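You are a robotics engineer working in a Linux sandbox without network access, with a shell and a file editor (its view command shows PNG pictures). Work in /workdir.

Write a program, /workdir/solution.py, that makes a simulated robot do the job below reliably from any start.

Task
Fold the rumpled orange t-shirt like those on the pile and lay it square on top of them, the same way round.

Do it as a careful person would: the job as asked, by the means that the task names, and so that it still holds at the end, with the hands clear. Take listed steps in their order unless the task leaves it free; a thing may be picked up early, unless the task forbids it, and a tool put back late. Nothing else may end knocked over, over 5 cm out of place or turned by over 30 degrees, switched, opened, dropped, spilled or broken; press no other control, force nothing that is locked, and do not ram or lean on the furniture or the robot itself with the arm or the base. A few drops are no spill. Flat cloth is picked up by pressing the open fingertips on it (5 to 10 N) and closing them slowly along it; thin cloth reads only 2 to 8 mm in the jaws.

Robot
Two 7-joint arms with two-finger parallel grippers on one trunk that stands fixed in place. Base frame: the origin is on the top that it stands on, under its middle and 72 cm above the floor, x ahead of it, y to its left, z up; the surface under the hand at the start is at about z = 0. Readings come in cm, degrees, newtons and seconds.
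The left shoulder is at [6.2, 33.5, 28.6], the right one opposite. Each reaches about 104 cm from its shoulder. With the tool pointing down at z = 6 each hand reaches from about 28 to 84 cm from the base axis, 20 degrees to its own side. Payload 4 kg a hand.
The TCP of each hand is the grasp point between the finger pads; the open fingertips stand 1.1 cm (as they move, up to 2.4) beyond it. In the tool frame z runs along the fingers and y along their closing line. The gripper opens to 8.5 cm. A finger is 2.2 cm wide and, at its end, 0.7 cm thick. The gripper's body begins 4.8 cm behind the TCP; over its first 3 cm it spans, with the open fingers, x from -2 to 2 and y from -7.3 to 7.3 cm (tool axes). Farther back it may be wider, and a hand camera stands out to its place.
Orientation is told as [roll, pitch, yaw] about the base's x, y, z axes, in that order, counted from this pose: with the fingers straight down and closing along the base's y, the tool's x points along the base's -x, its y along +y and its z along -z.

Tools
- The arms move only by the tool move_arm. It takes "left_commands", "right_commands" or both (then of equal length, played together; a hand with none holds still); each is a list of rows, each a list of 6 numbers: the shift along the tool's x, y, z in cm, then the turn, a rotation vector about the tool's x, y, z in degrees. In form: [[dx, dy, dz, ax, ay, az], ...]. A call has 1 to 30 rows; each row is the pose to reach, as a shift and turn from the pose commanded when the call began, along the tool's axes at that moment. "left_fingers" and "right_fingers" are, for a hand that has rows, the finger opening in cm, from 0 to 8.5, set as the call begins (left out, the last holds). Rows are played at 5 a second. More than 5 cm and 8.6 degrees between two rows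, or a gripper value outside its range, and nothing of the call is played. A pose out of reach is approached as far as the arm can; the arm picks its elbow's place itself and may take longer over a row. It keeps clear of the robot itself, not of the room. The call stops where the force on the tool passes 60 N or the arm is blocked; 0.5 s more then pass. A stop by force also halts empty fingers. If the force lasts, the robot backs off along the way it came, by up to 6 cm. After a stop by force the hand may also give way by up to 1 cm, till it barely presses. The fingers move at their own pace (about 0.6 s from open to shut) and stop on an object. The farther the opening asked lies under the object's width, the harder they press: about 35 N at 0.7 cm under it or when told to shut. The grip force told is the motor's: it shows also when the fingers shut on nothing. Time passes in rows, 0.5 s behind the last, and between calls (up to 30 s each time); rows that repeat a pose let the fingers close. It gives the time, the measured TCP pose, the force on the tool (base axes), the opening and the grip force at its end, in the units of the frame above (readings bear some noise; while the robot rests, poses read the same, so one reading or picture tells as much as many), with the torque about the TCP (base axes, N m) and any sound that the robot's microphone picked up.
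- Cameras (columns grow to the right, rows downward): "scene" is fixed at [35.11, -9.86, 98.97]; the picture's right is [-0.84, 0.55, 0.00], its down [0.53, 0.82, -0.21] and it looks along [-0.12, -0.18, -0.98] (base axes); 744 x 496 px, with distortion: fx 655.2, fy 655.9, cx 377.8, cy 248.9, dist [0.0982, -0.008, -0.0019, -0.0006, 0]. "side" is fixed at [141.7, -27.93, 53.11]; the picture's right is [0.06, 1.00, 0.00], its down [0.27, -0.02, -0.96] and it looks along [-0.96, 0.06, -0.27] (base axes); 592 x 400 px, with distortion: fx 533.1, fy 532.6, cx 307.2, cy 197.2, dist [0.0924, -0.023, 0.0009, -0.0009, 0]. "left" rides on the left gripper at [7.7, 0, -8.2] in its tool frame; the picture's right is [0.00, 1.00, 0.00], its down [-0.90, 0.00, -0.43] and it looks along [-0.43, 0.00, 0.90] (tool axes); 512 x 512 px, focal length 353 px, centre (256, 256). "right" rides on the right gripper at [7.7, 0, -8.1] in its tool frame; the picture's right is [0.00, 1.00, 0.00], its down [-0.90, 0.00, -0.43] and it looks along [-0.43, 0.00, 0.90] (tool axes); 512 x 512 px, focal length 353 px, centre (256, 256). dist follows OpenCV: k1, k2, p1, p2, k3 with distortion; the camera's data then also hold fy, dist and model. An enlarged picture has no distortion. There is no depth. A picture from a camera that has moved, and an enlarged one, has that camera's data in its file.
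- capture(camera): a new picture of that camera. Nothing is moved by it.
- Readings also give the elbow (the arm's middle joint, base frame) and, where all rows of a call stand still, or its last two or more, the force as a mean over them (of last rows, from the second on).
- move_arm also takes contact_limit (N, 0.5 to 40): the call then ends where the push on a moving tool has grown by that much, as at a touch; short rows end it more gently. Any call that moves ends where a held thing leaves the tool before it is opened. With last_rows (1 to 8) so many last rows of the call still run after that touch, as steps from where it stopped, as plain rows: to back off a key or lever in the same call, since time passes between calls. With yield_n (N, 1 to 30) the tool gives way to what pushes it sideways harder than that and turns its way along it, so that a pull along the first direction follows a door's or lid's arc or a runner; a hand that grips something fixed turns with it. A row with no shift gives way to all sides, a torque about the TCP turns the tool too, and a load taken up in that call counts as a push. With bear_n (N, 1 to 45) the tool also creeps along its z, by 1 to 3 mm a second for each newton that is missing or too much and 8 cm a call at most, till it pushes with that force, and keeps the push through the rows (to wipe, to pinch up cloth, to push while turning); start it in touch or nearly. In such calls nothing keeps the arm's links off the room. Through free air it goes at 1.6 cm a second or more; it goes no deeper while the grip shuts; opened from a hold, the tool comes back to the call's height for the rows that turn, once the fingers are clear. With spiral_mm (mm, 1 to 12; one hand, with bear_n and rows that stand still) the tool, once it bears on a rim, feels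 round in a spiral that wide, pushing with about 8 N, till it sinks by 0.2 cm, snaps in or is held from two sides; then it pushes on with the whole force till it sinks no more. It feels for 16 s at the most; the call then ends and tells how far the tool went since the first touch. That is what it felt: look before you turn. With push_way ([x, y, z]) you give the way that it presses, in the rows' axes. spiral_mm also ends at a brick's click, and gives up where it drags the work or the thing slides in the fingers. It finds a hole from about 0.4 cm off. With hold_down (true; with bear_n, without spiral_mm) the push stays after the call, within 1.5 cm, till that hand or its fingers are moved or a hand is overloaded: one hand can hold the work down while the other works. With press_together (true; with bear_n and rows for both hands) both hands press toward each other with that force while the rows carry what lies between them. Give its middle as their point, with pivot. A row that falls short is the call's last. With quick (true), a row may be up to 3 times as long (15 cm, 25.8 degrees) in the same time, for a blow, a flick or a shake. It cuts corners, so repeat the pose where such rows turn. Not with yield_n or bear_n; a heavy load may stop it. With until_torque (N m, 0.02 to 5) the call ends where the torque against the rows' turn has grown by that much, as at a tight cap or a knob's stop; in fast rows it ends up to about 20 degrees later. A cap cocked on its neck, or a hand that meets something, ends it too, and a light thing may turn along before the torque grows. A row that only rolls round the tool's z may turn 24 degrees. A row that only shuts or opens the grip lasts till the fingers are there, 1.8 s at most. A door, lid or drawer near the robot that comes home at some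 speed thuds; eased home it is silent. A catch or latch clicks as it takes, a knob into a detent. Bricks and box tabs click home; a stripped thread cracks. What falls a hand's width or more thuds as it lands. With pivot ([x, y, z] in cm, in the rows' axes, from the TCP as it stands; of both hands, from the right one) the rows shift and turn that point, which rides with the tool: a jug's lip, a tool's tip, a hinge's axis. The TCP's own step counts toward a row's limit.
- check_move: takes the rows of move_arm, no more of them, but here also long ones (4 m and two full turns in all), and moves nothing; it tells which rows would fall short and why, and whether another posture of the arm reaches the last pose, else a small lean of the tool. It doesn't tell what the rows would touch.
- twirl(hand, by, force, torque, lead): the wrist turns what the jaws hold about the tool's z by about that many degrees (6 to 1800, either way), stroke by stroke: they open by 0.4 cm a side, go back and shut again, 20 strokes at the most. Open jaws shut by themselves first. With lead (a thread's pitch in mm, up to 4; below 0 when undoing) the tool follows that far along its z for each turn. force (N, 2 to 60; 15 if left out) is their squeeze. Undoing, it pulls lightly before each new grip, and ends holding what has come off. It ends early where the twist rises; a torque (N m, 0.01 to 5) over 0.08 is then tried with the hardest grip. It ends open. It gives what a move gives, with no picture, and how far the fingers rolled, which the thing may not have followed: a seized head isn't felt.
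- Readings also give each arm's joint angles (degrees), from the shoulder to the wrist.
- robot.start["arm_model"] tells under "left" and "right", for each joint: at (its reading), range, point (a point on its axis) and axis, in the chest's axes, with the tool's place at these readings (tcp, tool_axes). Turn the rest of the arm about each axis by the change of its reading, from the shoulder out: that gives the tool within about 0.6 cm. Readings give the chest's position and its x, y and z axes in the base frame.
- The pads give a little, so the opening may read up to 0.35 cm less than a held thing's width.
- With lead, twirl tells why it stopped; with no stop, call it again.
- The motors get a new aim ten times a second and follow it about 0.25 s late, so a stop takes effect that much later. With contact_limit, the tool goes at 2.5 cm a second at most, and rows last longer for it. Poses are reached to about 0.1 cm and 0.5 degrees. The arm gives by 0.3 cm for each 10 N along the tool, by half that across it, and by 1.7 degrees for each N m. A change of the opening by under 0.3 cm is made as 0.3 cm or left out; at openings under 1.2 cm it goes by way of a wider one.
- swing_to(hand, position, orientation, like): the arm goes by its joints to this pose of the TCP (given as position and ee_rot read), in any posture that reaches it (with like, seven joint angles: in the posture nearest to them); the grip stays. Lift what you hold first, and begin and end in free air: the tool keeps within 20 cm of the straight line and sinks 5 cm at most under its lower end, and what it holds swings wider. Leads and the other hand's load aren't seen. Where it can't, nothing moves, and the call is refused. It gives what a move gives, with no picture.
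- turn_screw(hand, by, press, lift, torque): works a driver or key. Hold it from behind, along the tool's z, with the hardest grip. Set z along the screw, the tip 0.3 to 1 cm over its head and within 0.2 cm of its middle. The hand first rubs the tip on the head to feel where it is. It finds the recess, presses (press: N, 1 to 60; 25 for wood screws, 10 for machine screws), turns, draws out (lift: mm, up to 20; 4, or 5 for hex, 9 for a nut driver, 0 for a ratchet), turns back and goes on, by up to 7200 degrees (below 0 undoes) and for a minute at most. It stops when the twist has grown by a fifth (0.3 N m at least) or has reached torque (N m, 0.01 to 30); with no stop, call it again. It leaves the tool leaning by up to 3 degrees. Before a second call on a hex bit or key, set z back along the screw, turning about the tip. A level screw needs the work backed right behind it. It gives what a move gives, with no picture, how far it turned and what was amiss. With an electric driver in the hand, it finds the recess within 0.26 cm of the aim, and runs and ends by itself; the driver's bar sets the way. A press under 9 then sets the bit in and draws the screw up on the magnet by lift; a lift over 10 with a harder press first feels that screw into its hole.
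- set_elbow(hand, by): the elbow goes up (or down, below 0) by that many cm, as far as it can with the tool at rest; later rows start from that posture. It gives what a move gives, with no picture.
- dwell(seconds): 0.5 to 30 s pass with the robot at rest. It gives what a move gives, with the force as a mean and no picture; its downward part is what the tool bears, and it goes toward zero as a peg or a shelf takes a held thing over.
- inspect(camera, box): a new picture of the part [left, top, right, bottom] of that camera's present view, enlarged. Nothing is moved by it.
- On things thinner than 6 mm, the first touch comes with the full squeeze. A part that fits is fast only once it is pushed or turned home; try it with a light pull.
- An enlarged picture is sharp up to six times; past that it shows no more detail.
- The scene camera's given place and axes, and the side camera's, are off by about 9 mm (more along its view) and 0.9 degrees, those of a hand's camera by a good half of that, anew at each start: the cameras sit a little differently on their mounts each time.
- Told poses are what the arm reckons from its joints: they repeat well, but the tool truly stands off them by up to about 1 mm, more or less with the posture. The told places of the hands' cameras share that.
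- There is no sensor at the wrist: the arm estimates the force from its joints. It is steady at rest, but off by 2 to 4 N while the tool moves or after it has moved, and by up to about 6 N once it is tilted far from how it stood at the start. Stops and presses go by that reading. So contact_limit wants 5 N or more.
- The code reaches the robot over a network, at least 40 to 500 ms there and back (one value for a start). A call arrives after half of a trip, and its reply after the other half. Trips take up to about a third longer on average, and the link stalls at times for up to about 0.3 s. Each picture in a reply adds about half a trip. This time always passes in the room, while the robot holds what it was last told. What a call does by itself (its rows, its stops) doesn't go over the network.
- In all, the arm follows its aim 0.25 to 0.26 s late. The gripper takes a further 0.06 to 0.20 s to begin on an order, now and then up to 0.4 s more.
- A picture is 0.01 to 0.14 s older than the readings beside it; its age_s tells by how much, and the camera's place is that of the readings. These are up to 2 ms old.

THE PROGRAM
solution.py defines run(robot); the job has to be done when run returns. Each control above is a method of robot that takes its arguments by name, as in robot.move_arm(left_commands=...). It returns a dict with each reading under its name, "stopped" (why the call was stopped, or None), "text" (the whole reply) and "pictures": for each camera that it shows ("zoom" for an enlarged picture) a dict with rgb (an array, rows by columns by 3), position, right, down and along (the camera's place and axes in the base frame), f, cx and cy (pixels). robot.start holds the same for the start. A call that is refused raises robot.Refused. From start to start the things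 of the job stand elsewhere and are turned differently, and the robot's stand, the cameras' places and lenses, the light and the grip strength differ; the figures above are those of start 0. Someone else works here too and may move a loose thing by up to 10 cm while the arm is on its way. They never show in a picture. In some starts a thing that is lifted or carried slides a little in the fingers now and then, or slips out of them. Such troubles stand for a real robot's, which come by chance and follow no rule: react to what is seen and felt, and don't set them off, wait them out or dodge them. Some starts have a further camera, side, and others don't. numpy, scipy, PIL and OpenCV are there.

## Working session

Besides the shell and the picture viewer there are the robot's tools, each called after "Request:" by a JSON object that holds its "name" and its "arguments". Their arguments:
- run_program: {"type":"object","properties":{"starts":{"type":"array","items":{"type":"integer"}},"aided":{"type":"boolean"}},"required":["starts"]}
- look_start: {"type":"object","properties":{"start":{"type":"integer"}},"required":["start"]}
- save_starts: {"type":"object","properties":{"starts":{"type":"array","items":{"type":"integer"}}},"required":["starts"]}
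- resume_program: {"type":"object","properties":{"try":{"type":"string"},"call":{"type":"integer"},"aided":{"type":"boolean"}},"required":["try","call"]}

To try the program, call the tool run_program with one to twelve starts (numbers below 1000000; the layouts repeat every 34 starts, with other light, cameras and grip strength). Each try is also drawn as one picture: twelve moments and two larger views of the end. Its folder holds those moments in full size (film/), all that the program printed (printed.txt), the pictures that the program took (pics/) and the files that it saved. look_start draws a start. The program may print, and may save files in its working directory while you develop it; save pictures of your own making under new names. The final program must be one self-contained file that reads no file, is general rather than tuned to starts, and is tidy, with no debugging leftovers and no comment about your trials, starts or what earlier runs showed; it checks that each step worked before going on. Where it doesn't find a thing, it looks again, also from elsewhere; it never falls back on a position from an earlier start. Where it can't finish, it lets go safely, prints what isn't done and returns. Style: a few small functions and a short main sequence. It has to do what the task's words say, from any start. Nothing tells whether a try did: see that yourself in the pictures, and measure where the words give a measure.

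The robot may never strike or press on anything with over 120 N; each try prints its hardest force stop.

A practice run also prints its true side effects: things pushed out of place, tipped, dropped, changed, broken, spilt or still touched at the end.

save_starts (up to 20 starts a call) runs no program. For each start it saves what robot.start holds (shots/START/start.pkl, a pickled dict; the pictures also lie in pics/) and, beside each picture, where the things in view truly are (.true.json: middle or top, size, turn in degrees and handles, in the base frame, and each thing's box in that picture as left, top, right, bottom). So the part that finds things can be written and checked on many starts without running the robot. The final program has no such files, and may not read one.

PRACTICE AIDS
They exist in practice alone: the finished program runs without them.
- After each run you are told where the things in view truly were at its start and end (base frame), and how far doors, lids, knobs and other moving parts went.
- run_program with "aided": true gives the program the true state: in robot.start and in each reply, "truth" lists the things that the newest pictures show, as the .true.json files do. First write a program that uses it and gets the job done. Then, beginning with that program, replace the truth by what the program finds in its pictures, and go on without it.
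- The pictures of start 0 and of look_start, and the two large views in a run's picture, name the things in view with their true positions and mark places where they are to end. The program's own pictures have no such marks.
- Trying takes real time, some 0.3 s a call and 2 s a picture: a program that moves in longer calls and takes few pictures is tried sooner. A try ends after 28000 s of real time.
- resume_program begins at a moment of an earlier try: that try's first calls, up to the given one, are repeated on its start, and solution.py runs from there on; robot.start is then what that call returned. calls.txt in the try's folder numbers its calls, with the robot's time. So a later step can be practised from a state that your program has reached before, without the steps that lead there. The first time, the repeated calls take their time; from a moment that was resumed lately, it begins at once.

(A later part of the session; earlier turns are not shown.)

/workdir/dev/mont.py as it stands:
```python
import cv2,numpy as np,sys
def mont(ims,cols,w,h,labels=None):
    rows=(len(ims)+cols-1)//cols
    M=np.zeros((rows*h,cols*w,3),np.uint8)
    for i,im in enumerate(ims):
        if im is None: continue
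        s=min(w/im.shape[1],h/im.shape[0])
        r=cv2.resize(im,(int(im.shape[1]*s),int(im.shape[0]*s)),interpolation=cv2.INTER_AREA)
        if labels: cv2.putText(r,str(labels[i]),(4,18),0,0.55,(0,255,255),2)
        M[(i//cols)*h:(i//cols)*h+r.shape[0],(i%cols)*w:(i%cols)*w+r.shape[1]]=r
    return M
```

```bash
cd /workdir && cat final.py
```

```text
"""Fold the rumpled orange t-shirt like those on the pile and lay it on top of them.

The robot looks, tells from the picture how far the job has got, and takes the next step:
spread the shirt, turn it print up, tuck each side under, then halve it onto the pile.
Lengths are in cm and angles in degrees, in the base frame.
"""
import cv2
import numpy as np
from numpy.linalg import norm
from scipy.optimize import least_squares
from scipy.spatial.transform import Rotation

SIDE = {"left": 1, "right": -1}
OTHER = {"left": "right", "right": "left"}
SHOULDER = {hand: np.array([6.0, 33.0 * side, 28.6]) for hand, side in SIDE.items()}
PARKED = {"left": [30, 62, 42, 230], "right": [30, -64, 42, 128]}
FINGERS_DOWN = np.diag([-1.0, 1.0, -1.0])
UPPER_ARM, FOREARM, WRIST_TO_TCP = 31.4, 42.1, 31.0
CAMERA_TILT = 25.5
LAYER = 0.17            # what one layer of cloth reads in the jaws
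BODY_WIDTH, COLLAR_WIDTH = 33.0, 11.3
DIAGONAL = 51.5         # the least span of a clean hold by a hem corner and the opposite sleeve
FLARE_HEM, FLARE_SHOULDER = 2.2, 0.8    # how much narrower than the pile the strip is folded, as it spreads later
PINCH_MARGIN = 2.5      # from the edge of the cloth to the middle of a pinch
CELL, PLAN_CORNER, PLAN_SHAPE = 0.2, np.array([-5.0, -70.0]), (400, 650)
WAIST_MARGIN = 4.0      # the same at the waist, where the pinch has to hold the tucked side
DRAW_OUT, LAY_DOWN = ((0.57, 46), (1, 20)), ((0.7, 7),)    # ways of a trailing shirt
MAX_STEPS = 24


class Trouble(Exception):
    """A step did not work; the job goes on from what the next picture shows."""


# ---------------------------------------------------------------- geometry

def heading(vector):
    return np.degrees(np.arctan2(vector[1], vector[0]))


def direction(angle):
    return np.array([np.cos(np.radians(angle)), np.sin(np.radians(angle))])


def wrap(angle, period=360):
    return (angle + period / 2) % period - period / 2


class Frame:
    """Axes on the table: u along the given heading, v a quarter turn to the left of it."""

    def __init__(self, origin, angle):
        self.origin, self.angle = np.array(origin[:2], float), angle
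        self.axes = np.array([direction(angle), direction(angle + 90)])

    def at(self, u, v):
        return self.origin + np.array([u, v]) @ self.axes

    def local(self, points):
        return (points - self.origin) @ self.axes.T


# A hand's pose is [x, y, z, yaw, lean_x, lean_y]; the lean says where the fingers point off plumb.

def leaning(lean):
    return Rotation.from_rotvec([lean[1], -lean[0], 0], degrees=True).as_matrix()


def tool_axes(pose):
    return leaning(pose[4:]) @ Rotation.from_euler("z", pose[3], degrees=True).as_matrix() @ FINGERS_DOWN


def natural_yaw(hand, place):
    """The yaw at which the wrist is in the middle of its range."""
    return 180 + heading(place[:2] - SHOULDER[hand][:2])


def reachable(hand, pose, lean_way=None):
    """The pose with the least further lean that the arm's joints allow."""
    pose = np.r_[pose, 0, 0][:6].astype(float)
    outward = -direction(natural_yaw(hand, pose))
    extra = np.arange(-70, 70, 0.25)
    leans = pose[4:] + extra[:, None] * (outward if lean_way is None else lean_way)
    tilt = np.radians(norm(leans, axis=1)) + 1e-9
    fingers = np.c_[leans * (np.sin(tilt) / np.degrees(tilt))[:, None], -np.cos(tilt)]
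    wrist = pose[:3] - WRIST_TO_TCP * fingers - SHOULDER[hand]
    radius, reach = norm(wrist[:, :2], axis=1), norm(wrist, axis=1)
    cosine = (reach ** 2 + UPPER_ARM ** 2 - FOREARM ** 2) / (2 * reach * UPPER_ARM)
    slope = np.arctan2(wrist[:, 2], radius) - np.arccos(np.clip(cosine, -1, 1))
    forearm = np.c_[wrist[:, :2] * (np.cos(slope) / radius)[:, None], np.sin(slope)]
    bend = np.degrees(np.arccos(np.clip((forearm * fingers).sum(1), -1, 1)))
    excess = np.maximum(0, [reach - 70, 26.5 - reach, bend - 108, 12 - wrist[:, :2] @ outward]).sum(0)
    pose[4:] = leans[np.argmin(30 * excess + np.abs(extra))]
    return pose


def raised(pose, by):
    return pose + [0, 0, by, 0, 0, 0]


# ---------------------------------------------------------------- pictures

def to_cm(cells):
    return np.asarray(cells, float)[..., ::-1] * CELL + PLAN_CORNER


def to_cells(points):
    return (np.asarray(points, float) - PLAN_CORNER)[..., ::-1] / CELL


def filled(outline):
    mask = np.zeros(PLAN_SHAPE, np.uint8)
    return cv2.fillPoly(mask, [np.round(to_cells(outline)).astype(np.int32)], 1)


def hull(points):
    return cv2.convexHull(points.astype(np.float32))[:, 0]


def points_of(mask):
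    return to_cm(np.argwhere(mask)[:, ::-1])


def disc(radius):
    size = 2 * round(radius / CELL) + 1
    return cv2.getStructuringElement(cv2.MORPH_ELLIPSE, (size, size))


def project(picture, points):
    ray = points - picture["position"]
    depth = np.maximum(ray @ picture["along"], 1e-3)
    return np.stack([picture["cx"] + picture["f"] * (ray @ picture["right"]) / depth,
                     picture["cy"] + picture["f"] * (ray @ picture["down"]) / depth], -1)


class Plan:
    """A picture redrawn as a true-to-scale plan of the level z."""

    def __init__(self, picture, z=0.4):
        self.camera, self.z = np.array(picture["position"]), z
        ground = to_cm(np.dstack(np.indices(PLAN_SHAPE)[::-1]))
        pixels = project(picture, np.dstack([ground, np.full(PLAN_SHAPE, z)])) - 0.5
        rgb = cv2.remap(picture["rgb"], pixels.astype(np.float32), None, cv2.INTER_LINEAR)
        self.rgb = cv2.GaussianBlur(rgb, (0, 0), 0.8).astype(float)
        red, green, blue = np.moveaxis(self.rgb, 2, 0)
        sunlit = (red > 200) & (red > 1.17 * green) & (green - blue < red - green)
        self.cloth = (sunlit | (red > 1.5 * green + 3) & (red > 1.8 * blue)).astype(np.uint8)

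    def outlines(self, without=None):
        """Outlines of the orange things, largest first, leaving out the given pile."""
        mask = self.cloth.copy()
        if without:
            corners = np.array([[*xy, z] for xy in without.corners(1.5) for z in (0, without.top)])
            rays = corners - self.camera
            seen = self.camera[:2] + rays[:, :2] * (self.z - self.camera[2]) / rays[:, 2:]
            mask[filled(hull(seen)) > 0] = 0
        mask = cv2.morphologyEx(cv2.morphologyEx(mask, cv2.MORPH_CLOSE, disc(0.4)), cv2.MORPH_OPEN, disc(0.4))
        found = cv2.findContours(mask, cv2.RETR_EXTERNAL, cv2.CHAIN_APPROX_NONE)[0]
        found = sorted(found, key=cv2.contourArea, reverse=True)
        return [to_cm(contour[:, 0]) for contour in found if cv2.contourArea(contour) * CELL ** 2 > 30]

    def print_in(self, outline):
        """Points of the white print inside an outline; None where it does not show."""
        inside = cv2.erode(filled(outline), disc(0.6)) > 0
        red, green, blue = np.moveaxis(self.rgb, 2, 0)
        white = points_of(inside & (red < 1.4 * green) & (blue > 1.7 * np.median(blue[inside])))
        if len(white) * CELL ** 2 < 20:
            return None
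        return white[norm(white - np.median(white, axis=0), axis=1) < 11]


def extent(values):
    low, high = np.percentile(values, [1, 99], axis=0)
    return (low + high) / 2, high - low


class Pile(Frame):
    """The pile: origin in its middle, u toward the collar."""

    def __init__(self, origin, angle, size, top):
        super().__init__(origin, angle)
        self.size, self.top = size, top

    def corners(self, margin):
        u, v = self.size / 2 + margin
        return [self.at(u, v), self.at(u, -v), self.at(-u, -v), self.at(-u, v)]


def pile_in(picture, top):
    """The pile is the orange thing that is oblong and has the print on it."""
    plan = Plan(picture, top - 1)
    for outline in map(hull, plan.outlines()):
        middle, sides, angle = cv2.minAreaRect(outline)
        printed = plan.print_in(outline)
        oblong = cv2.contourArea(outline) > 0.9 * np.prod(sides) and 18 < min(sides) and max(sides) < 28
        if oblong and printed is not None:
            angle += 90 * round((heading(middle - printed.mean(0)) - angle) / 90)
            return Pile(middle, angle % 360, np.ptp(Frame(middle, angle).local(outline), axis=0), top)
    return None


def table_edge(picture, y):
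    """The x at which the colour of the table top ends."""
    column = int(to_cells([0, y])[0])
    strip = Plan(picture, 0).rgb[:, column - 40:column + 40]
    green = np.median(strip[..., 1] / (strip[..., 0] + strip[..., 2] + 1), axis=1)
    rows = np.arange(int(to_cells([38, 0])[1]), PLAN_SHAPE[0] - 8)
    drop = np.minimum(green[rows - 4], green[rows - 7]) - np.maximum(green[rows + 4], green[rows + 7])
    drop[green[rows + 7] < 0.4] = 0
    return to_cm([0, rows[drop >= 0.8 * drop.max()].mean()])[0]


def pinch_spot(outline, tip):
    """A place just inside the cloth's tip, and the heading from the tip to it."""
    near = points_of(filled(outline))
    inward = heading(near[norm(near - tip, axis=1) < 5].mean(0) - tip)
    return tip + PINCH_MARGIN * direction(inward), inward


def collar_in(frame, outline, about):
    """The v, near the given one, of the notch between the two points of the collar."""
    u, v = frame.local(outline).T

    def top(at):
        return u[abs(v - at) < 0.4].max(initial=0)

    def fit(at):
        points = at + np.array([-0.5, 0.5]) * COLLAR_WIDTH
        return sum(min(top(point) - top(point + aside), 1.5) for point in points for aside in (-2, 2))

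    return max(about + np.arange(-5, 5, 0.2), key=fit)


class Spread(Frame):
    """A shirt lying with its collar to the right: origin at its near hem corner, u along its side."""

    def __init__(self, plan, outline):
        super().__init__(outline[np.argmin(outline @ [1, -1])], -90)
        self.body, self.flat, self.smooth = points_of(filled(outline)), False, False
        for _ in range(2):
            u, v = self.local(outline).T
            side, hem = (u > 4) & (u < 24) & (abs(v) < 7), (v > 4) & (v < 16) & (abs(u) < 5)
            if min(side.sum(), hem.sum()) < 20:
                return
            slope, offset = np.polyfit(u[side], v[side], 1)
            super().__init__(self.at(np.median(u[hem]), offset), self.angle + np.degrees(np.arctan(slope)))
        self.width = np.median([np.ptp(self.chord(self.at(at, 0), self.angle + 90)) for at in range(8, 36, 2)])
        self.length = np.median([np.ptp(self.chord(self.at(0, at), self.angle)) for at in range(4, 16)])
        self.waver = max(np.std(v[side]), np.std(u[hem]))
        self.flat = self.waver < 1 and 41 < self.length < 50
        printed = plan.print_in(outline)
        self.print_at, self.print_size = (np.array([0, 16]), np.zeros(2)) if printed is None else extent(self.local(printed))
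        self.collar = collar_in(self, outline, self.print_at[1])
        self.smooth = (self.waver < 0.6 and 44.5 < self.length < 50 and 28.3 < self.print_at[0] < 33.5
                       and self.print_size.min() > 11.5)

    def chord(self, point, angle):
        """How far the cloth reaches back and forth from the point along the heading."""
        u, v = Frame(point, angle).local(self.body).T
        return (u[abs(v) < 0.6].min(), u[abs(v) < 0.6].max()) if (abs(v) < 0.6).any() else (0, 0)

    def near_side_to_collar(self):
        """How far the cloth reaches from the middle of the collar toward the robot, at the shoulder."""
        return -self.chord(self.at(39, self.collar), self.angle + 90)[0]

    def line_spots(self, at_hem, at_shoulder):
        """The pinches at both ends of a line down the shirt, given by its v at the hem and the shoulder."""
        line = Frame(self.at(2, at_hem), heading(self.at(42, at_shoulder) - self.at(2, at_hem)))
        hem, shoulder = self.chord(line.origin, line.angle)
        return {"left": (line.at(hem + PINCH_MARGIN, 0), line.angle),
                "right": (line.at(shoulder - PINCH_MARGIN, 0), line.angle)}


# ---------------------------------------------------------------- arms

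class Arms:
    """Both arms, moved by poses in the base frame."""

    def __init__(self, robot):
        self.robot, self.pose, self.holding = robot, {}, set()
        self.lens_shift = {hand: np.zeros(2) for hand in SIDE}
        self.read(robot.start)

    def read(self, reply):
        self.reply = reply
        for hand in SIDE:
            axes = Rotation.from_euler("xyz", reply[hand + "_ee_rot"], degrees=True).as_matrix() @ FINGERS_DOWN
            lean = direction(heading(axes[:, 2])) * np.degrees(np.arccos(np.clip(-axes[2, 2], -1, 1)))
            place = np.array(reply[hand + "_position"])
            yaw, natural = heading((leaning(lean).T @ axes @ FINGERS_DOWN)[:, 0]), natural_yaw(hand, place)
            self.pose[hand] = np.r_[place, natural + wrap(yaw - natural), lean]

    def layers(self, hand):
        return self.reply[hand + "_width"] / LAYER

    def span(self):
        return norm(self.pose["left"][:3] - self.pose["right"][:3])

    def rows_along(self, paths):
        """Poses in steps that move_arm accepts, as an array [row, hand, pose]."""
        stops = np.array([[self.pose[hand]] + [np.r_[pose, 0, 0][:6] for pose in path]
                          for hand, path in paths.items()]).swapaxes(0, 1)
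        rows = [stops[0]]
        for begin, end in zip(stops, stops[1:]):
            for count in range(int(norm((end - begin)[:, :3], axis=1).max() / 4.5) + 1, 90):
                leg = [[reachable(hand, pose) for hand, pose in zip(paths, poses)]
                       for poses in np.linspace(begin, end, count + 1)[1:]]
                steps = np.diff([rows[-1]] + leg, axis=0)
                if norm(steps[..., :3], axis=2).max() <= 4.7 and norm(steps[..., 3:], axis=2).max() <= 8:
                    break
            rows += leg
        return np.array(rows[1:])

    def move(self, paths, opening=None, rest=0, **options):
        """Take each hand through its list of poses, then rest there for some rows."""
        rows = self.rows_along(paths)
        rows = np.concatenate([rows] + [rows[-1:]] * rest)
        while len(rows):
            turned = np.cumsum(norm(np.diff(rows[:30, :, 3:], axis=0), axis=2).max(1))
            part, rows = np.split(rows, [1 + np.searchsorted(turned, 160)])
            for hand, poses in zip(paths, part.swapaxes(0, 1)):
                axes = tool_axes(self.pose[hand])
                options[hand + "_commands"] = [
                    np.r_[(pose - self.pose[hand])[:3] @ axes,
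                          Rotation.from_matrix(axes.T @ tool_axes(pose)).as_rotvec(degrees=True)].tolist()
                    for pose in poses]
                if opening is not None:
                    options[hand + "_fingers"] = opening
            try:
                self.read(self.robot.move_arm(**options))
            except self.robot.Refused as refusal:
                raise Trouble(f"a move was refused: {refusal}")
            missed = max(norm((self.pose[hand] - pose)[:3]) for hand, pose in zip(paths, part[-1]))
            self.check(missed > 3 and "bear_n" not in options)

    def check(self, fell_short=False):
< truncated lines 337-393 >
...3], self.pose[hand][4:]
                paths[hand].append(np.r_[middle + side * half, z + rise * (side < 0), yaw + turn,
                                         norm(lean) * direction(heading(lean) + turn)])
        self.move(paths, **options)

    def tension(self):
        """The force with which the cloth draws the hands together."""
        pull = np.subtract(self.reply["right_ft_force"], self.reply["left_ft_force"])[:2] / 2
        return pull @ direction(heading(self.pose["left"] - self.pose["right"]))

    def lift_taut(self):
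        """Lift what both hands hold and stretch it till it pulls back; gives their distance."""
        left, right = self.pose["left"], self.pose["right"]
        span = norm((left - right)[:2]) + max(abs(left[2] - right[2]) - 11, 0)
        for _ in range(10):
            self.carry([((left + right)[:2] / 2, 24, heading(left - right), span, 0)], rest=2)
            tension = self.tension()
            if tension > 4:
                break
            span += 2.5 if tension < 2.3 else 1.2
        return self.span() - max(tension - 4, 0) / 2

    def let_go(self, hands, opening=3.5):
        self.holding -= set(hands)
        self.move({hand: [self.pose[hand]] for hand in hands}, opening, rest=2)
        self.move({hand: [raised(self.pose[hand], 12)] for hand in hands})


# ---------------------------------------------------------------- finding things

class Bench:
    """What has been measured of the work place: the pile and the table's front edge."""

    def __init__(self, arms):
        self.arms = arms
        for place in ([36, 10], [36, 35], [36, -15], [50, 20]):
            first = arms.look("left", place)
            self.pile = pile_in(first, top=4.0)
            if self.pile:
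                break
        else:
            raise Trouble("no pile of folded shirts in view")
        self.edge = table_edge(first, self.pile.origin[1] - 25)
        self.calibrate()

    def calibrate(self):
        """Sight the pile from three poses to get its height and the aiming error of the left camera."""
        middle, top = self.pile.origin, self.pile.top
        pictures = [self.arms.look("left", middle + [0, aside], yaw=yaw)
                    for aside, yaw in ((-18, 110), (0, 100), (0, 260))]
        column, row = to_cells(middle).astype(int)
        patches = [Plan(picture, top).rgb[row - 48:row + 48, column - 48:column + 48, 2] for picture in pictures]
        window = cv2.createHanningWindow((96, 96), cv2.CV_64F)
        shifts = [cv2.phaseCorrelate(patches[1].copy(), patch.copy(), window)[0] for patch in patches]
        pixels = [project(picture, np.r_[middle + CELL * np.array(shift[::-1]), top])
                  for picture, shift in zip(pictures, shifts)]
        fit = least_squares(lambda x: np.ravel([project(picture, x[:3]) + x[3:] - pixel
                                                for picture, pixel in zip(pictures, pixels)]), [*middle, top, 0, 0])
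        if norm(fit.fun) < 4:
            self.pile.top, self.arms.lens_shift["left"] = fit.x[2], fit.x[3:]

    def find_pile(self):
        """Measure the pile afresh from above; it may have been moved."""
        found = pile_in(self.arms.look("left", self.pile.origin), self.pile.top)
        if found and abs(found.size - self.pile.size).max() < 1.5:
            self.pile = found

    @property
    def middle(self):
        """The middle of the free stretch beside the pile."""
        return np.array([min(35, self.edge - 15), self.pile.origin[1] - 38.5])

    @property
    def strip_widths(self):
        """The widths at hem and shoulders to which the sides are tucked."""
        return self.pile.size[1] - FLARE_HEM, self.pile.size[1] - FLARE_SHOULDER

    def find_shirt(self):
        """The plan and the outline of the shirt, seen from about above it."""
        for offset in ([2, 4], [2, -18], [2, 26]):
            place = self.middle + offset
            for _ in range(2):
                plan = Plan(self.arms.look("left", place))
                outlines = plan.outlines(without=self.pile)
                if not outlines or norm(outlines[0].mean(0) - place) < 16:
                    break
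                place = np.clip(outlines[0].mean(0), [28, -35], [50, 40])
            if outlines:
                return plan, outlines[0]
        return None, None


# ---------------------------------------------------------------- spreading

def best_tip(outline):
    """The point that juts out most, which is likely a sleeve or a corner of the hem."""
    mask = filled(outline)
    core = cv2.morphologyEx(mask, cv2.MORPH_OPEN, disc(4))
    column, row = np.round(to_cells(outline)).astype(int).T
    jut = np.minimum(cv2.distanceTransform(1 - core, cv2.DIST_L2, 5)[row, column] * CELL, 20)
    middle = points_of(mask).mean(0)
    crowded = np.min([norm(outline - post, axis=1) for post in ([0, 0], [6, 33], [6, -33])], axis=0) < 13
    return outline[np.argmax(jut + 0.3 * norm(outline - middle, axis=1) - 100 * crowded)]


def pinch_tip(arms, hand, outline, tip):
    """Pinch a tip of the shirt with one hand; close to its shoulder the hand has to face outward."""
    place, ridge = pinch_spot(outline, tip)
    if norm(place - SHOULDER[hand][:2]) < 24:
        ridge = natural_yaw(hand, place)
    arms.move({OTHER[hand]: [PARKED[OTHER[hand]]]})
    arms.pinch({hand: (place, ridge)}, opening=4)


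def trail(arms, bench, hand, way):
    """Let the shirt hang from one hand, then draw it out along the table toward that hand's side.
    Each stop of the way gives a part of the whole run and the height there."""
    x, y, yaw = bench.middle[0], bench.pile.origin[1], 180 - 90 * SIDE[hand]
    begin, end = (max(y - 64, -32), y) if hand == "left" else (min(y, 24), y - 66)
    lift, draw = ([[x, begin + (end - begin) * part, z, yaw] for part, z in stops]
                  for stops in (((0.15, 60), (0, 60)), way))
    arms.move({hand: [raised(arms.pose[hand], 20)] + lift}, rest=4)
    arms.move({hand: draw})


def pinch_far_end(arms, bench, hand):
    """With the hand that is free, take the end of the shirt that trails farthest behind the other."""
    head, behind = arms.pose[OTHER[hand]][:2], np.array([0, SIDE[hand]])
    outlines = Plan(arms.look(hand, head + 35 * behind, height=44)).outlines(without=bench.pile)
    end = outlines[0][np.argmax(outlines[0] @ behind)] if outlines else head
    if not 17 < (end - head) @ behind < 58:
        raise Trouble("the trailing end of the shirt is not in view")
    arms.pinch({hand: (pinch_spot(outlines[0], end)[0], heading(head - end))}, opening=4)


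def lay_outward(arms, bench, y, span, height):
    """Let the shirt hang from both hands near the robot and lay it down away from it.
    The hands end short of the table's edge, so that the shirt cannot slide off."""
    far = min(52, bench.edge + 2)
    way = [(28, height), (17, height - 8), (19, height - 16), (far - 5, 8), (far, 5), (min(far, bench.edge - 2.5), 4)]
    arms.carry([(np.array([x, y]), z, 90, span, 0) for x, z in way])


def lay_flat(arms, bench):
    """Holding a hem corner and the shoulder above it, lay the shirt flat beside the pile."""
    lay_outward(arms, bench, bench.middle[1], arms.lift_taut(), 46)
    arms.let_go(SIDE)


def free_corner(line, outline):
    """The corner that juts out from the line between the hands, and how far along that line it lies."""
    u, v = line.local(outline).T
    corner = np.argmax(np.hypot(0.7 * (u - u.max() / 2), v) - 100 * (v > 0.7 * v.min()))
    return outline[corner], u[corner] / u.max()


def shoulder_spot(line, outline, cuff):
    """The pinch on the shoulder seam that belongs to this cuff."""
    u, v = (line.local(outline) - line.local(cuff)).T
    miss = abs(np.hypot(u, v) - 13.5) + 100 * (u < 6) + 100 * (v > 9)
    place = pinch_spot(outline, outline[np.argmin(miss)])[0]
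    return place, heading(place - line.origin)


def spread(arms, bench, outline):
    """From any state of the shirt to the shirt lying flat. Hung from one corner, it trails the opposite
    one; laid down by these two, it shows a third. A cuff shows near the end that is held by the hem."""
    tip = best_tip(outline)
    hand = "right" if tip[1] < 25 else "left"
    for _ in range(4):
        pinch_tip(arms, hand, outline, tip)
        trail(arms, bench, hand, DRAW_OUT)
        pinch_far_end(arms, bench, OTHER[hand])
        span = arms.lift_taut()
        y = bench.middle[1] + 26 - span / 2
        lay_outward(arms, bench, y, span, 42)
        line = Frame(arms.pose["left"], -90)
        arms.let_go(["right"], opening=5)
        outlines = Plan(arms.look("right", [33, y])).outlines(without=bench.pile)
        if not outlines:
            raise Trouble("the shirt is not in view")
        outline = outlines[0]
        tip, along = free_corner(line, outline)
        if span > DIAGONAL and along < 0.45 and line.local(tip)[1] < -23:
            arms.pinch({"right": shoulder_spot(line, outline, tip)}, opening=4.5)
            return lay_flat(arms, bench)
        arms.let_go(["left"], opening=5)
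        hand = "left" if 0.36 < along < 0.64 else "right"
    raise Trouble("the shirt does not fall open")


def turn_over(arms, bench, shirt):
    """Take the shirt by its near side and lay it down again, the other face up."""
    at_shoulder = shirt.collar - min(shirt.near_side_to_collar() - PINCH_MARGIN, 14)
    arms.pinch(shirt.line_spots(PINCH_MARGIN, at_shoulder), opening=4)
    lay_flat(arms, bench)


# ---------------------------------------------------------------- folding

def tuck_near_side(arms, bench, shirt):
    """Lift the shirt by its near fold line and lay it back with the flap beneath."""
    at_hem, at_shoulder = bench.strip_widths
    arms.pinch(shirt.line_spots((BODY_WIDTH - at_hem) / 2, shirt.collar - at_shoulder / 2))
    span, edge, x_end = arms.span(), bench.edge, min(bench.edge - 24, 30)
    way = [(34, 14, 1), (50, 41, 2), (edge + 5, 30, 2), (edge + 5, 9, 2), (edge - 2, 4.5, 2),
           (x_end + 4, 4, 2), (x_end, 3.2, 0.6)]
    arms.carry([(np.array([x, bench.middle[1]]), z, 90, span + stretch, 0) for x, z, stretch in way])
    arms.let_go(SIDE, opening=3)


def tuck_far_side(arms, bench, shirt):
    """Raise the far fold line until its flap hangs, and lay it back with the flap beneath."""
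    at_hem, at_shoulder = bench.strip_widths
    excess = shirt.near_side_to_collar() - at_shoulder / 2
    arms.pinch(shirt.line_spots(at_hem, shirt.collar + (at_shoulder - excess) / 2))
    left, right = arms.pose["left"], arms.pose["right"]
    span, line = arms.span(), Frame((left + right) / 2, heading(left - right))
    way = [(4, 7, 1, 2), (15, 12, 1.5, 8), (17, 10, 1.5, 9), (6, 4.5, 1.5, 1), (0, 3.2, 0.6, 0)]
    arms.carry([(line.at(0, v), z, line.angle, span + stretch, rise) for v, z, stretch, rise in way])
    arms.let_go(SIDE, opening=3)


def halve_onto_pile(arms, bench, shirt):
    """Lift the strip by its waist and lay it on the pile, the collar half uppermost."""
    pile = bench.pile
    waist = min(shirt.length / 2 - 0.5, shirt.length - pile.size[0] - 0.7)
    near, far = shirt.chord(shirt.at(waist, 0), shirt.angle + 90)
    arms.pinch({"left": (shirt.at(waist, near + WAIST_MARGIN), shirt.angle + 90),
                "right": (shirt.at(waist, far - WAIST_MARGIN), shirt.angle + 90)}, opening=7, splay=17)
    span, lifted = arms.span() + 0.5, shirt.at(waist - 13, (near + far) / 2)
    begin, end = shirt.angle - 90, pile.angle - 90
    above, fold = pile.at(11, 0), 2.9 - pile.size[0] / 2
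    swing = [(lifted + (above - lifted) * part + [4 * np.sin(np.pi * part), 0], z, begin + wrap(end - begin) * part, span, 0)
             for part, z in ((0, 28), (0.3, 31), (0.65, 31), (1, 31))]
    lay = [(pile.at(u, 0), pile.top + z, end, span, 0) for u, z in ((11, 22), (2, 17), (-6, 8), (fold, 4))]
    arms.carry(swing + lay)
    arms.let_go(SIDE, opening=3)


def lies_square(arms, bench):
    """Whether the top of the pile shows the whole print in the middle, with nothing standing out."""
    pile = bench.pile
    plan = Plan(arms.look("left", pile.origin), pile.top + 2)
    outline = hull(min(plan.outlines(), key=lambda found: norm(found.mean(0) - pile.origin)))
    printed = plan.print_in(outline)
    if printed is None:
        return False
    (along, across), size = extent(pile.local(printed))
    overhang = np.abs(pile.local(outline)).max(0) - pile.size / 2
    return abs(across) < 2 and -6 < along < -1 and size.min() > 11 and overhang.max() < 2.5


def take_off_pile(arms, bench):
    arms.pinch({"left": (bench.pile.origin, 0)}, opening=5, level=bench.pile.top + 1)
    trail(arms, bench, "left", LAY_DOWN)
    arms.let_go(["left"], opening=5)


# ---------------------------------------------------------------- the job

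def next_step(arms, bench):
    """Look at the shirt and take the step that it is ready for. Gives the outcome once there is one."""
    bench.find_pile()
    plan, outline = bench.find_shirt()
    if outline is None:
        if lies_square(arms, bench):
            return "Not done: the rumpled shirt is nowhere in view."
        return take_off_pile(arms, bench)
    shirt, width = Spread(plan, outline), np.mean(bench.strip_widths)
    if not shirt.smooth:
        if shirt.flat and shirt.width > 27:
            return turn_over(arms, bench, shirt)
        return spread(arms, bench, outline)
    if shirt.print_at[1] > width / 2 + 2.5:
        return tuck_near_side(arms, bench, shirt)
    if shirt.width > width + 2.5:
        return tuck_far_side(arms, bench, shirt)
    halve_onto_pile(arms, bench, shirt)
    if lies_square(arms, bench):
        return "The shirt lies folded on the pile."
    return take_off_pile(arms, bench)


def put_down(arms, bench):
    """Lay what is still held in the middle of the free stretch, and clear the hands."""
    try:
        if any(arms.pose[hand][2] > 8 or arms.pose[hand][0] > bench.edge - 2 for hand in arms.holding):
            hand = max(arms.holding)
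            arms.let_go([OTHER[hand]], opening=5)
            arms.move({OTHER[hand]: [PARKED[OTHER[hand]]]})
            trail(arms, bench, hand, LAY_DOWN)
        arms.let_go(SIDE, opening=5)
    except Trouble:
        arms.holding.clear()
        arms.read(arms.robot.move_arm(left_commands=[[0, 0, -2, 0, 0, 0]] * 4, left_fingers=5,
                                      right_commands=[[0, 0, -2, 0, 0, 0]] * 4, right_fingers=5))
        arms.home()


def run(robot):
    arms = Arms(robot)
    arms.home()
    try:
        bench = Bench(arms)
    except Trouble as trouble:
        print(f"Not done: {trouble}.")
        return
    for _ in range(MAX_STEPS):
        try:
            outcome = next_step(arms, bench)
            if outcome:
                print(outcome)
                return
        except Trouble as trouble:
            print(f"Trying again: {trouble}.")
            put_down(arms, bench)
    print("Not done: the shirt does not lie neatly folded on the pile.")
```

```bash
cd /workdir && sed -n 330,400p final.py; cat dev/foot.py; cat dev/build.sh dev/s.sh dev/r.py dev/g.py dev/e.py
```

```text
                self.read(self.robot.move_arm(**options))
            except self.robot.Refused as refusal:
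                raise Trouble(f"a move was refused: {refusal}")
            missed = max(norm((self.pose[hand] - pose)[:3]) for hand, pose in zip(paths, part[-1]))
            self.check(missed > 3 and "bear_n" not in options)

    def check(self, fell_short=False):
        empty = {hand for hand in self.holding if self.layers(hand) < 0.6}
        self.holding -= empty
        if empty:
            raise Trouble("no cloth in the " + " and ".join(sorted(empty)) + " hand")
        if self.reply["stopped"] or fell_short:
            raise Trouble(f"a move ended early: {self.reply['stopped'] or 'out of reach'}")

    def home(self):
        """Bring both empty hands to a posture with every joint well inside its range."""
        for hand in ("right", "left"):
            try:
                self.read(self.robot.swing_to(hand=hand, position=[45, 25 * SIDE[hand], 35],
                                              orientation=[0, 0, 180], like=[10, 13, 0, 88, 0, 80, -12]))
            except self.robot.Refused:
                continue

    def look(self, hand, place, height=58, yaw=None):
        """A picture from straight above the place; an idle other hand is parked out of the way."""
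        if not self.holding and max(abs(self.reply[arm + "_joint angles"][2]) for arm in SIDE) > 55:
            self.move({"left": [[42, 25, 40, 180]], "right": [[42, -25, 40, 180]]})
            self.home()
        yaw = natural_yaw(hand, np.array(place)) if yaw is None else yaw
        ahead = -direction(yaw)
        paths = {hand: [np.r_[place - 3.4 * ahead, height - 10.7, yaw, CAMERA_TILT * ahead]]}
        if not self.holding:
            paths[OTHER[hand]] = [PARKED[OTHER[hand]]]
        self.move(paths, opening=8.5, rest=1)
        picture = dict(self.robot.capture(camera=hand)["pictures"][hand])
        picture["cx"], picture["cy"] = self.lens_shift[hand] + [picture["cx"], picture["cy"]]
        return picture

    def pinch(self, spots, opening=3.0, level=0.0, splay=0):
        """Pinch up a ridge at each spot, given as its place and the heading of the ridge."""
        places = {hand: spots.get(hand, [self.pose[hand][:2]])[0] for hand in SIDE}
        apart, poses = places["left"] - places["right"], {}
        for hand, (place, ridge) in spots.items():
            yaw = natural_yaw(hand, place)
            yaw += wrap(ridge - yaw, 180)
            lean = -SIDE[hand] * splay * apart / norm(apart)
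            poses[hand] = raised(reachable(hand, [*place, level + 2, yaw, *lean], direction(yaw)), 1.6)
        if norm(apart) < 12.5 - splay / 4 or apart[1] < -5:
            raise Trouble("the hands would be in each other's way")
        self.move({hand: [raised(pose, 12), pose] for hand, pose in poses.items()}, opening)
        self.move({hand: [self.pose[hand]] for hand in spots}, rest=8, bear_n=10)
        self.move({hand: [self.pose[hand]] for hand in spots}, 0, rest=2, bear_n=10)
        self.holding |= set(spots)
        self.move({hand: [raised(self.pose[hand], 1.2)] for hand in spots})

    def carry(self, way, **options):
        """Carry with both hands. Each stop gives the place midway between them, the height,
        the heading from right to left, their distance, and how much higher the right one is."""
        was = heading(self.pose["left"] - self.pose["right"])
        paths = {hand: [] for hand in SIDE}
        for middle, z, angle, span, rise in way:
            turn, half = wrap(angle - was), direction(angle) * np.sqrt(span ** 2 - rise ** 2) / 2
            for hand, side in SIDE.items():
                yaw, lean = self.pose[hand][3], self.pose[hand][4:]
                paths[hand].append(np.r_[middle + side * half, z + rise * (side < 0), yaw + turn,
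                                         norm(lean) * direction(heading(lean) + turn)])
        self.move(paths, **options)

    def tension(self):
        """The force with which the cloth draws the hands together."""
        pull = np.subtract(self.reply["right_ft_force"], self.reply["left_ft_force"])[:2] / 2


# ======== dev only ========
import pickle, time, os, traceback
_LOG=open('log.txt','a',buffering=1)
np.set_printoptions(precision=1,suppress=True,linewidth=200)
def log(*a): print(*a,file=_LOG)
class _D: n=0; last=None; truth=None; calls=0; name=None; im=None; limit=380; stop_at_end=True
class _Stop(BaseException): pass
class _Spy:
    def __init__(s,r): s._r=r; s.Refused=r.Refused; s.start=r.start if 'left_position' in r.start else r.dwell(seconds=.5)
    def __getattr__(s,k):
        f=getattr(s._r,k)
        def g(**a):
            t0=time.time(); r=f(**a); _D.calls+=1
            if r.get('clock',0)>_D.limit: raise _Stop()
            if k=='capture':
                _D.truth=next((t for t in r.get('truth',[]) if t['name']=='orange t-shirt'),None)
                _D.pile=next((t for t in r.get('truth',[]) if t['name'].startswith('folded')),None)
            elif k in('move_arm','swing_to'):
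                for h in SIDE:
                    if h+'_commands' in a or a.get('hand')==h:
                        log('   ',_D.calls,h[0],np.array(r[h+'_position']),'F',r[h+'_ft_force'],'w',r[h+'_width'],'n',len(a.get(h+'_commands',[])),'t%.0f'%r['clock'],'r%.0f'%(time.time()-t0),np.array(r[h+'_joint angles']).astype(int),(r['stopped'] or '')[:80])
            return r
        return g
_look=Arms.look
def look(s,hand,place,height=58,yaw=None):
    pic=_look(s,hand,place,height,yaw); _D.n+=1; _D.name='v%02d'%_D.n; t=_D.truth
    pickle.dump((pic,t),open(_D.name+'.pkl','wb'))
    ground=to_cm(np.dstack(np.indices(PLAN_SHAPE)[::-1])); px=project(pic,np.dstack([ground,np.full(PLAN_SHAPE,.4)]))-.5
    im=cv2.remap(pic['rgb'],px.astype('f4'),None,cv2.INTER_LINEAR)[...,::-1].copy()
    if t:
        for k,c in enumerate(t['own_corners']+[t['neck']]):
            q=tuple(int(v) for v in to_cells(c[:2])); cv2.putText(im,'HHSSN'[k]+str(k),q,0,.45,(255,255,0),1); cv2.circle(im,q,2,(255,255,0),-1)
    log('LOOK',_D.name,'call',_D.calls,hand,np.array(place),height,t and (t['own_corners'],t['neck'],t['lies_open'],t['top_z']),_D.pile and (_D.pile['centre'],_D.pile['yaw']))
    _D.im=im; cv2.imwrite(_D.name+'.png',im); return pic
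Arms.look=look
_pinch=Arms.pinch
def pinch(s,spots,*a,**k):
    for h,(p,r) in spots.items():
        if _D.im is not None:
            cv2.line(_D.im,*[tuple(int(v) for v in to_cells(p+e*direction(r+90))) for e in(-1.5,1.5)],(255,0,0) if h=='left' else (0,255,0),2)
    if _D.im is not None: cv2.imwrite(_D.name+'.png',_D.im)
    try: _pinch(s,spots,*a,**k)
    finally: log('PINCH',{h:(np.round(p,1).tolist(),round(float(r)),s.reply[h+'_width']) for h,(p,r) in spots.items()},'span %.1f'%s.span())
Arms.pinch=pinch
_sp=Spread.__init__
def _spi(s,*a):
    _sp(s,*a); log('SPREAD',{k:np.round(np.array(v,float),1).tolist() for k,v in vars(s).items() if k not in('body','axes','chest') and v is not None})
Spread.__init__=_spi
def _wrap(name):
    f=globals()[name]
    def g(*a,**k):
        log('STEP',name,'call',_D.calls)
        try: r=f(*a,**k)
        except Trouble as e: log('TROUBLE',name,e); raise
        if r is not None: log('RESULT',name,r)
        return r
    globals()[name]=g
for _n in 'spread free_corner lay_flat take_off_pile turn_over tuck_near_side tuck_far_side halve_onto_pile lies_square put_down'.split():
    if _n in globals(): _wrap(_n)
_te=Arms.tension
def _tei(s):
    t=_te(s); log('TENSION %.1f span %.1f'%(t,s.span()),s.reply['left_width'],s.reply['right_width']); return t
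Arms.tension=_tei
_fp=Bench.find_pile
def _fpi(s):
    _fp(s); p=s.pile; log('PILE',p.origin,'%.1f'%p.angle,p.size,'top %.2f'%p.top,'edge %.1f'%s.edge,'lens',s.arms.lens_shift['left'])
Bench.find_pile=_fpi
_run=run
_ls=lies_square
def lies_square(*a):
    r=_ls(*a)
    if _D.stop_at_end: raise _Stop()
    return r
def run(robot):
    try: _run(_Spy(robot))
    except _Stop: print('dev stop')
    except Exception: log(traceback.format_exc()); print(traceback.format_exc()[-600:])
#!/bin/sh
# build.sh [extra python lines]
cd /workdir; cat final.py dev/foot.py > solution.py; [ -n "$1" ] && printf '%s\n' "$1" >> solution.py; python3 -m py_compile solution.py
#!/bin/sh
for d in $(ls -d /workdir/runs/$1_start* | sort -t t -k3 -n); do echo == ${d##*/}; grep -aE "^(STEP|RESULT|TROUBLE|SPREAD|TENSION|PINCH)" $d/log.txt | python3 -c "
import sys,re
out=[];last=None
for l in sys.stdin:
    l=l.strip()
    if l.startswith('TENSION'): last='  T'+l[7:]; continue
    if last: out.append(last); last=None
    if l.startswith('STEP free_corner'): continue
    if l.startswith('PINCH'): l='  P '+' '.join(h[0]+w for h,w in re.findall(r\"'(left|right)': \(\[[^]]*\], -?\d+, ([\d.]+)\",l))
    if l.startswith('RESULT free_corner'): l='  along '+re.findall(r'float64\(([-\d.]+)',l)[-1][:4]
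    if l.startswith('SPREAD'): l=re.sub(r\"['{}:]\",'',l[7:]).replace('print_','p').replace('origin','o').replace('.0,',',')
    if l.startswith('  ') and out: out[-1]+=' |'+l[1:]
    else: out.append(l)
print('\n'.join(o.replace('\n  T',' | T') for o in out).replace('\n  T',' | T'))
"; done
#!/usr/bin/env python3
# r.py NNN [first last] : rows = starts, cols = looks
import sys,glob,os,numpy as np,cv2
sys.path.insert(0,'/workdir/dev')
from mont import mont
ds=sorted(glob.glob(f'/workdir/runs/{sys.argv[1]}_start*'),key=lambda d:int(d.split('start')[-1]))
if len(sys.argv)>4: ds=[d for d in ds if d.split('start')[-1] in sys.argv[4:]]
a,b=(int(sys.argv[2]),int(sys.argv[3])) if len(sys.argv)>2 else (6,99)
rows=[[f for f in sorted(glob.glob(d+'/v*.png')) if a<=int(f[-6:-4])<=b] for d in ds]
n=min(7,max(map(len,rows))); w=min(420,1900//n); ims=[];names=[]
for d,r in zip(ds,rows):
    for k in range(-(-len(r)//n)*n):
        if k<len(r): ims.append(cv2.imread(r[k])[50:350,70:590]); names.append(d.split('start')[-1]+' '+os.path.basename(r[k])[1:3])
        else: ims.append(None); names.append('')
cv2.imwrite('/workdir/dev/v.png',mont(ims,n,w,int(w*300/520),names))
#!/usr/bin/env python3
# g.py cols w run_start/vNN ... : montage of annotated plans (crop x 10..66, y -52..36)
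import sys,cv2
sys.path.insert(0,'/workdir/dev')
from mont import mont
cols,w=int(sys.argv[1]),int(sys.argv[2]); ims=[];names=[]
for a in sys.argv[3:]:
    r,s,v=a.split(':'); im=cv2.imread(f'/workdir/runs/{int(r):03d}_start{s}/v{int(v):02d}.png'); ims.append(None if im is None else im[75:355,90:530]); names.append(a)
cv2.imwrite('/workdir/dev/v.png',mont(ims,cols,w,int(w*280/440),names))
#!/usr/bin/env python3
# e.py run/vNN ... : zoom on packet with the true pile box (21.5 x 24.4)
import sys,re,pickle,numpy as np,cv2,glob
sys.path.insert(0,'/workdir/dev')
from zoom import *
ims=[];names=[]
fs=[]
for a in sys.argv[1:]:
    for d in sorted(glob.glob(f'/workdir/runs/{a}*'),key=lambda d:int(d.split('start')[-1])):
        L=open(d+'/log.txt').read().split('\n'); p=None; want=False
        for l in L:
            if l.startswith('PILE'): p=[float(v) for v in re.findall(r'-?[\d.]+',l)[:3]]
            if l.startswith('STEP lies_square'): want=True
            if l.startswith('LOOK') and want: fs.append((f"{d}/{l.split()[1]}.pkl",p)); want=False
for f,p in fs:
    px=.07; im=zoom(f,p[0]-16,p[0]+16,p[1]-16,p[1]+16,px,5.5,False); a=np.radians(p[2]); R=np.array([[np.cos(a),np.sin(a)],[-np.sin(a),np.cos(a)]])
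    for m,c in((0,(255,255,0)),(2.5,(255,0,0))):
        q=(np.array([[1,1],[1,-1],[-1,-1],[-1,1]])*[12.2+m,10.75+m]@R+16)/px; cv2.polylines(im,[q[:,::-1].astype('i4')],True,c,1)
    ims.append(im); names.append(f.split('/')[-2]+' '+f[-7:-4])
cv2.imwrite('/workdir/dev/v1.png',mont(ims,min(4,len(ims)),457,457,names))
```

```bash
cd /workdir && dev/s.sh 022
```

```text
== 022_start0
o [14.7, -8.4], angle -68.5, flat 0, smooth 0, width 4.8, length 18.6, waver 2.4, pat [0, 16.0], psize [0, 0.0], collar 19.4
STEP spread call 16 | P r0.48 | P l0.24 | T 5.4 span 50.5 0.24 0.4 | along 0.22 | P r0.4 | P l0.36 | T 4.3 span 55.1 0.36 0.4 | along 0.34 | P r0.32
STEP lay_flat call 73 | T 4.3 span 43.9 0.36 0.32
o [31.7, 16.8], angle -100.9, flat 1, smooth 0, width 27.2, length 44.1, waver 0.2, pat [26.1, 13.9], psize [15, 11.0], collar 8.9
STEP turn_over call 83 | P l0.44 r0.48
STEP lay_flat call 87 | T 4.7 span 42.8 0.44 0.48
o [24.2, 16.2], angle -91.1, flat 1, smooth 0, width 31.4, length 46.2, waver 0.3, pat [0, 16.0], psize [0, 0.0], collar 15.4
STEP turn_over call 97 | P l0.48 r0.4
STEP lay_flat call 101 | T 4.0 span 44.2 0.48 0.4
TROUBLE lay_flat no cloth in the right hand
TROUBLE turn_over no cloth in the right hand
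STEP put_down call 105
o [34.8, 16.6], angle -90, flat 0, smooth 0.0
STEP spread call 116 | P r0.44 | P l0.64 | T 4.1 span 47.2 0.64 0.44
TROUBLE spread a move ended early: stopped in row 11 (left hand): the arm was blocked (forearm on something outside); the commanded pose is now the measured one
STEP put_down call 136
o [28.2, 20.1], angle -91, flat 0, smooth 0, width 14.3, length 39.8, waver 2.1, pat [10.7, 6.9], psize [14.6, 7.9], collar 2.7
STEP spread call 150 | P r4.04
== 022_start1
o [19.2, -1.4], angle -90, flat 0, smooth 0.0
STEP spread call 17 | P r0.4 | P l0.44 | T 4.8 span 48.8 0.44 0.4 | along 0.28 | P r0.4 | P l0.4 | T 5.4 span 55.8 0.4 0.4 | along 0.29 | P r0.36
STEP lay_flat call 75 | T 5.8 span 41.7 0.4 0.36
o [30.7, 14.8], angle -106.2, flat 1, smooth 0, width 25.5, length 44.5, waver 0.1, pat [27, 16.0], psize [14.9, 12.7], collar 20.4
STEP spread call 86 | P r0.29 | P l0.4 | T 4.1 span 60.3 0.4 0.29 | along 0.87 | P r0.4 | P l0.48 | T 4.1 span 59.3 0.48 0.36 | along 0.32 | P r0.36
STEP lay_flat call 140 | T 6.5 span 43.1 0.48 0.36
o [24.1, 14.3], angle -91.9, flat 1, smooth 1, width 26.5, length 45.9, waver 0.1, pat [29.4, 15.1], psize [13.9, 11.5], collar 16.7
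STEP tuck_near_side call 154 | P l0.36 r0.36
== 022_start5
o [15.9, -7.4], angle -61.3, flat 0, smooth 0, width 11.5, length 19.9, waver 3.1, pat [0, 16.0], psize [0, 0.0], collar 15.8
STEP spread call 15 | P r0.38 | P l0.38 | T 4.6 span 43.8 0.38 0.38 | along 0.44 | P l0.45 | P r0.45 | T 4.7 span 57.2 0.45 0.45 | along 0.45 | P l0.45 | P r0.45 | T 5.6 span 54.2 0.45 0.45 | along 0.99 | P r0.38 | P l0.38 | T 5.4 span 52.0 0.38 0.38 | along 0.02
TROUBLE spread the shirt does not fall open
STEP put_down call 117
o [32.3, 14.0], angle -89.2, flat 0, smooth 0, width 20.4, length 36.5, waver 1, pat [0, 16.0], psize [0, 0.0], collar 12.4
STEP spread call 123 | P r0.35 | P l0.45 | T 6.6 span 52.6 0.45 0.35 | along 0.43 | P l0.29 | P r0.45
== 022_start9
o [16.2, -18.9], angle -61.8, flat 0, smooth 0, width 8.1, length 18.9, waver 2.9, pat [0, 16.0], psize [0, 0.0], collar 16.2
STEP spread call 14 | P r0.42 | P l0.34 | T 5.6 span 44.4 0.34 0.42 | along 0.12 | P r0.46 | P l0.42 | T 4.3 span 52.8 0.42 0.42 | along 0.29 | P r0.34
STEP lay_flat call 69 | T 5.2 span 41.7 0.34 0.34
o [22.3, 3.4], angle -87.4, flat 1, smooth 1, width 30.6, length 45.7, waver 0.1, pat [29.7, 16.2], psize [13.8, 13.0], collar 17.4
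STEP tuck_near_side call 78 | P l0.3 r0.27
o [29.3, 6.1], angle -88.2, flat 1, smooth 1, width 27.6, length 46.6, waver 0.3, pat [30.4, 8.3], psize [13.7, 12.8], collar 6.7
STEP tuck_far_side call 89 | P l0.42 r0.34
o [29.5, 5.5], angle -88, flat 1, smooth 1, width 18.7, length 46.6, waver 0.2, pat [30.7, 9.0], psize [14.2, 13.2], collar 8.4
STEP halve_onto_pile call 100 | P l0.65 r0.65
STEP lies_square call 108
RESULT lies_square True
== 022_start16
o [12.4, -7.4], angle -56.4, flat 0, smooth 0.0
STEP spread call 15 | P r0.48 | P l0.45 | T 4.6 span 46.8 0.45 0.48 | along 0.20 | P r0.39 | P l0.48 | T 4.6 span 53.9 0.48 0.39 | along 0.30 | P r0.45
STEP lay_flat call 70 | T 5.6 span 42.1 0.48 0.45
o [26.4, 14.4], angle -91.9, flat 1, smooth 1, width 22.8, length 45.5, waver 0.1, pat [29.1, 15.4], psize [13.4, 12.2], collar 16.8
STEP tuck_near_side call 82 | P l0.39 r0.45
o [23.4, 16.1], angle -85.9, flat 1, smooth 1, width 24.5, length 47.9, waver 0.3, pat [30.8, 8.6], psize [14.2, 13.2], collar 6.4
STEP tuck_far_side call 96 | P l0.45 r0.33
o [24.4, 16.1], angle -87.3, flat 1, smooth 1, width 17.9, length 48.3, waver 0.2, pat [31.2, 9.2], psize [14.4, 12.9], collar 7.4
STEP halve_onto_pile call 107 | P l0.75 r0.72
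STEP lies_square call 114
RESULT lies_square True
== 022_start20
o [13.8, -23.3], angle -67.8, flat 0, smooth 0, width 4.3, length 18.4, waver 2.3, pat [0, 16.0], psize [0, 0.0], collar 19.6
STEP spread call 16 | P r0.41 | P l0.43 | T 4.4 span 51.1 0.43 0.41 | along 0.16 | P r0.32 | P l0.41 | T 5.2 span 61.7 0.41 0.28 | along 0.93 | P r0.43 | P l0.41 | T 4.1 span 58.5 0.41 0.41 | along 0.29 | P r0.32
STEP lay_flat call 96 | T 5.3 span 41.7 0.36 0.32
o [33.4, 1.6], angle -104.4, flat 1, smooth 0, width 25.7, length 44.3, waver 0.7, pat [27, 14.8], psize [14.8, 10.9], collar 19.0
STEP spread call 107 | P r0.41 | P l0.36 | T 4.2 span 48.9 0.36 0.41 | along 0.66 | P r0.41 | P l0.48 | T 4.0 span 57.2 0.48 0.41 | along 0.24 | P r0.32
STEP lay_flat call 158
```

```bash
cd /workdir && python3 dev/g.py 4 470 22:0:11 22:0:13 22:1:11 22:1:13 22:20:13 22:20:15 22:9:11 22:9:12 22:16:10 22:16:12 22:1:17 22:1:19; grep -n LOOK runs/022_start0/log.txt | cut -c1-60 | head -30
```

```text
5:LOOK v01 call 4 left [36 10] 58 ([[27.3, -9.8, 3.5], [28.9
8:LOOK v02 call 6 left [36.8 13.5] 58 ([[27.3, -9.8, 3.5], [
11:LOOK v03 call 8 left [36.8 31.5] 58 ([[27.3, -9.8, 3.5], 
14:LOOK v04 call 10 left [36.8 31.5] 58 ([[27.3, -9.8, 3.5],
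17:LOOK v05 call 12 left [36.8 31.5] 58 ([[27.3, -9.8, 3.5],
21:LOOK v06 call 14 left [37.  -2.3] 58 ([[27.3, -9.8, 3.5],
24:LOOK v07 call 16 left [ 28. -15.] 58 ([[27.3, -9.8, 3.5],
37:LOOK v08 call 26 left [34.8  1.2] 44 ([[35.6, -25.4, 0.3]
72:LOOK v09 call 43 right [33.  -5.2] 58 ([[33.0, -3.1, 2.7]
86:LOOK v10 call 54 left [35.1  1.1] 44 ([[38.2, 6.2, 0.2], 
115:LOOK v11 call 69 right [33.  -7.7] 58 ([[52.1, 21.6, 3.2
141:LOOK v12 call 81 left [36.8 32.2] 58 ([[49.0, 16.7, 0.4]
145:LOOK v13 call 83 left [37.  -2.3] 58 ([[49.0, 16.7, 0.4]
175:LOOK v14 call 95 left [36.8 32.2] 58 ([[25.0, 17.2, 0.2]
179:LOOK v15 call 97 left [37.  -2.3] 58 ([[25.0, 17.2, 0.2]
217:LOOK v16 call 114 left [36.8 32.2] 58 ([[35.3, 16.9, 0.3
221:LOOK v17 call 116 left [37.  -2.3] 58 ([[35.3, 16.9, 0.3
233:LOOK v18 call 125 left [34.9  1.3] 44 ([[35.0, -30.9, 17
276:LOOK v19 call 148 left [36.9 32.2] 58 ([[37.1, -16.2, 4.
280:LOOK v20 call 150 left [37.  -2.3] 58 ([[37.1, -16.2, 4.
```

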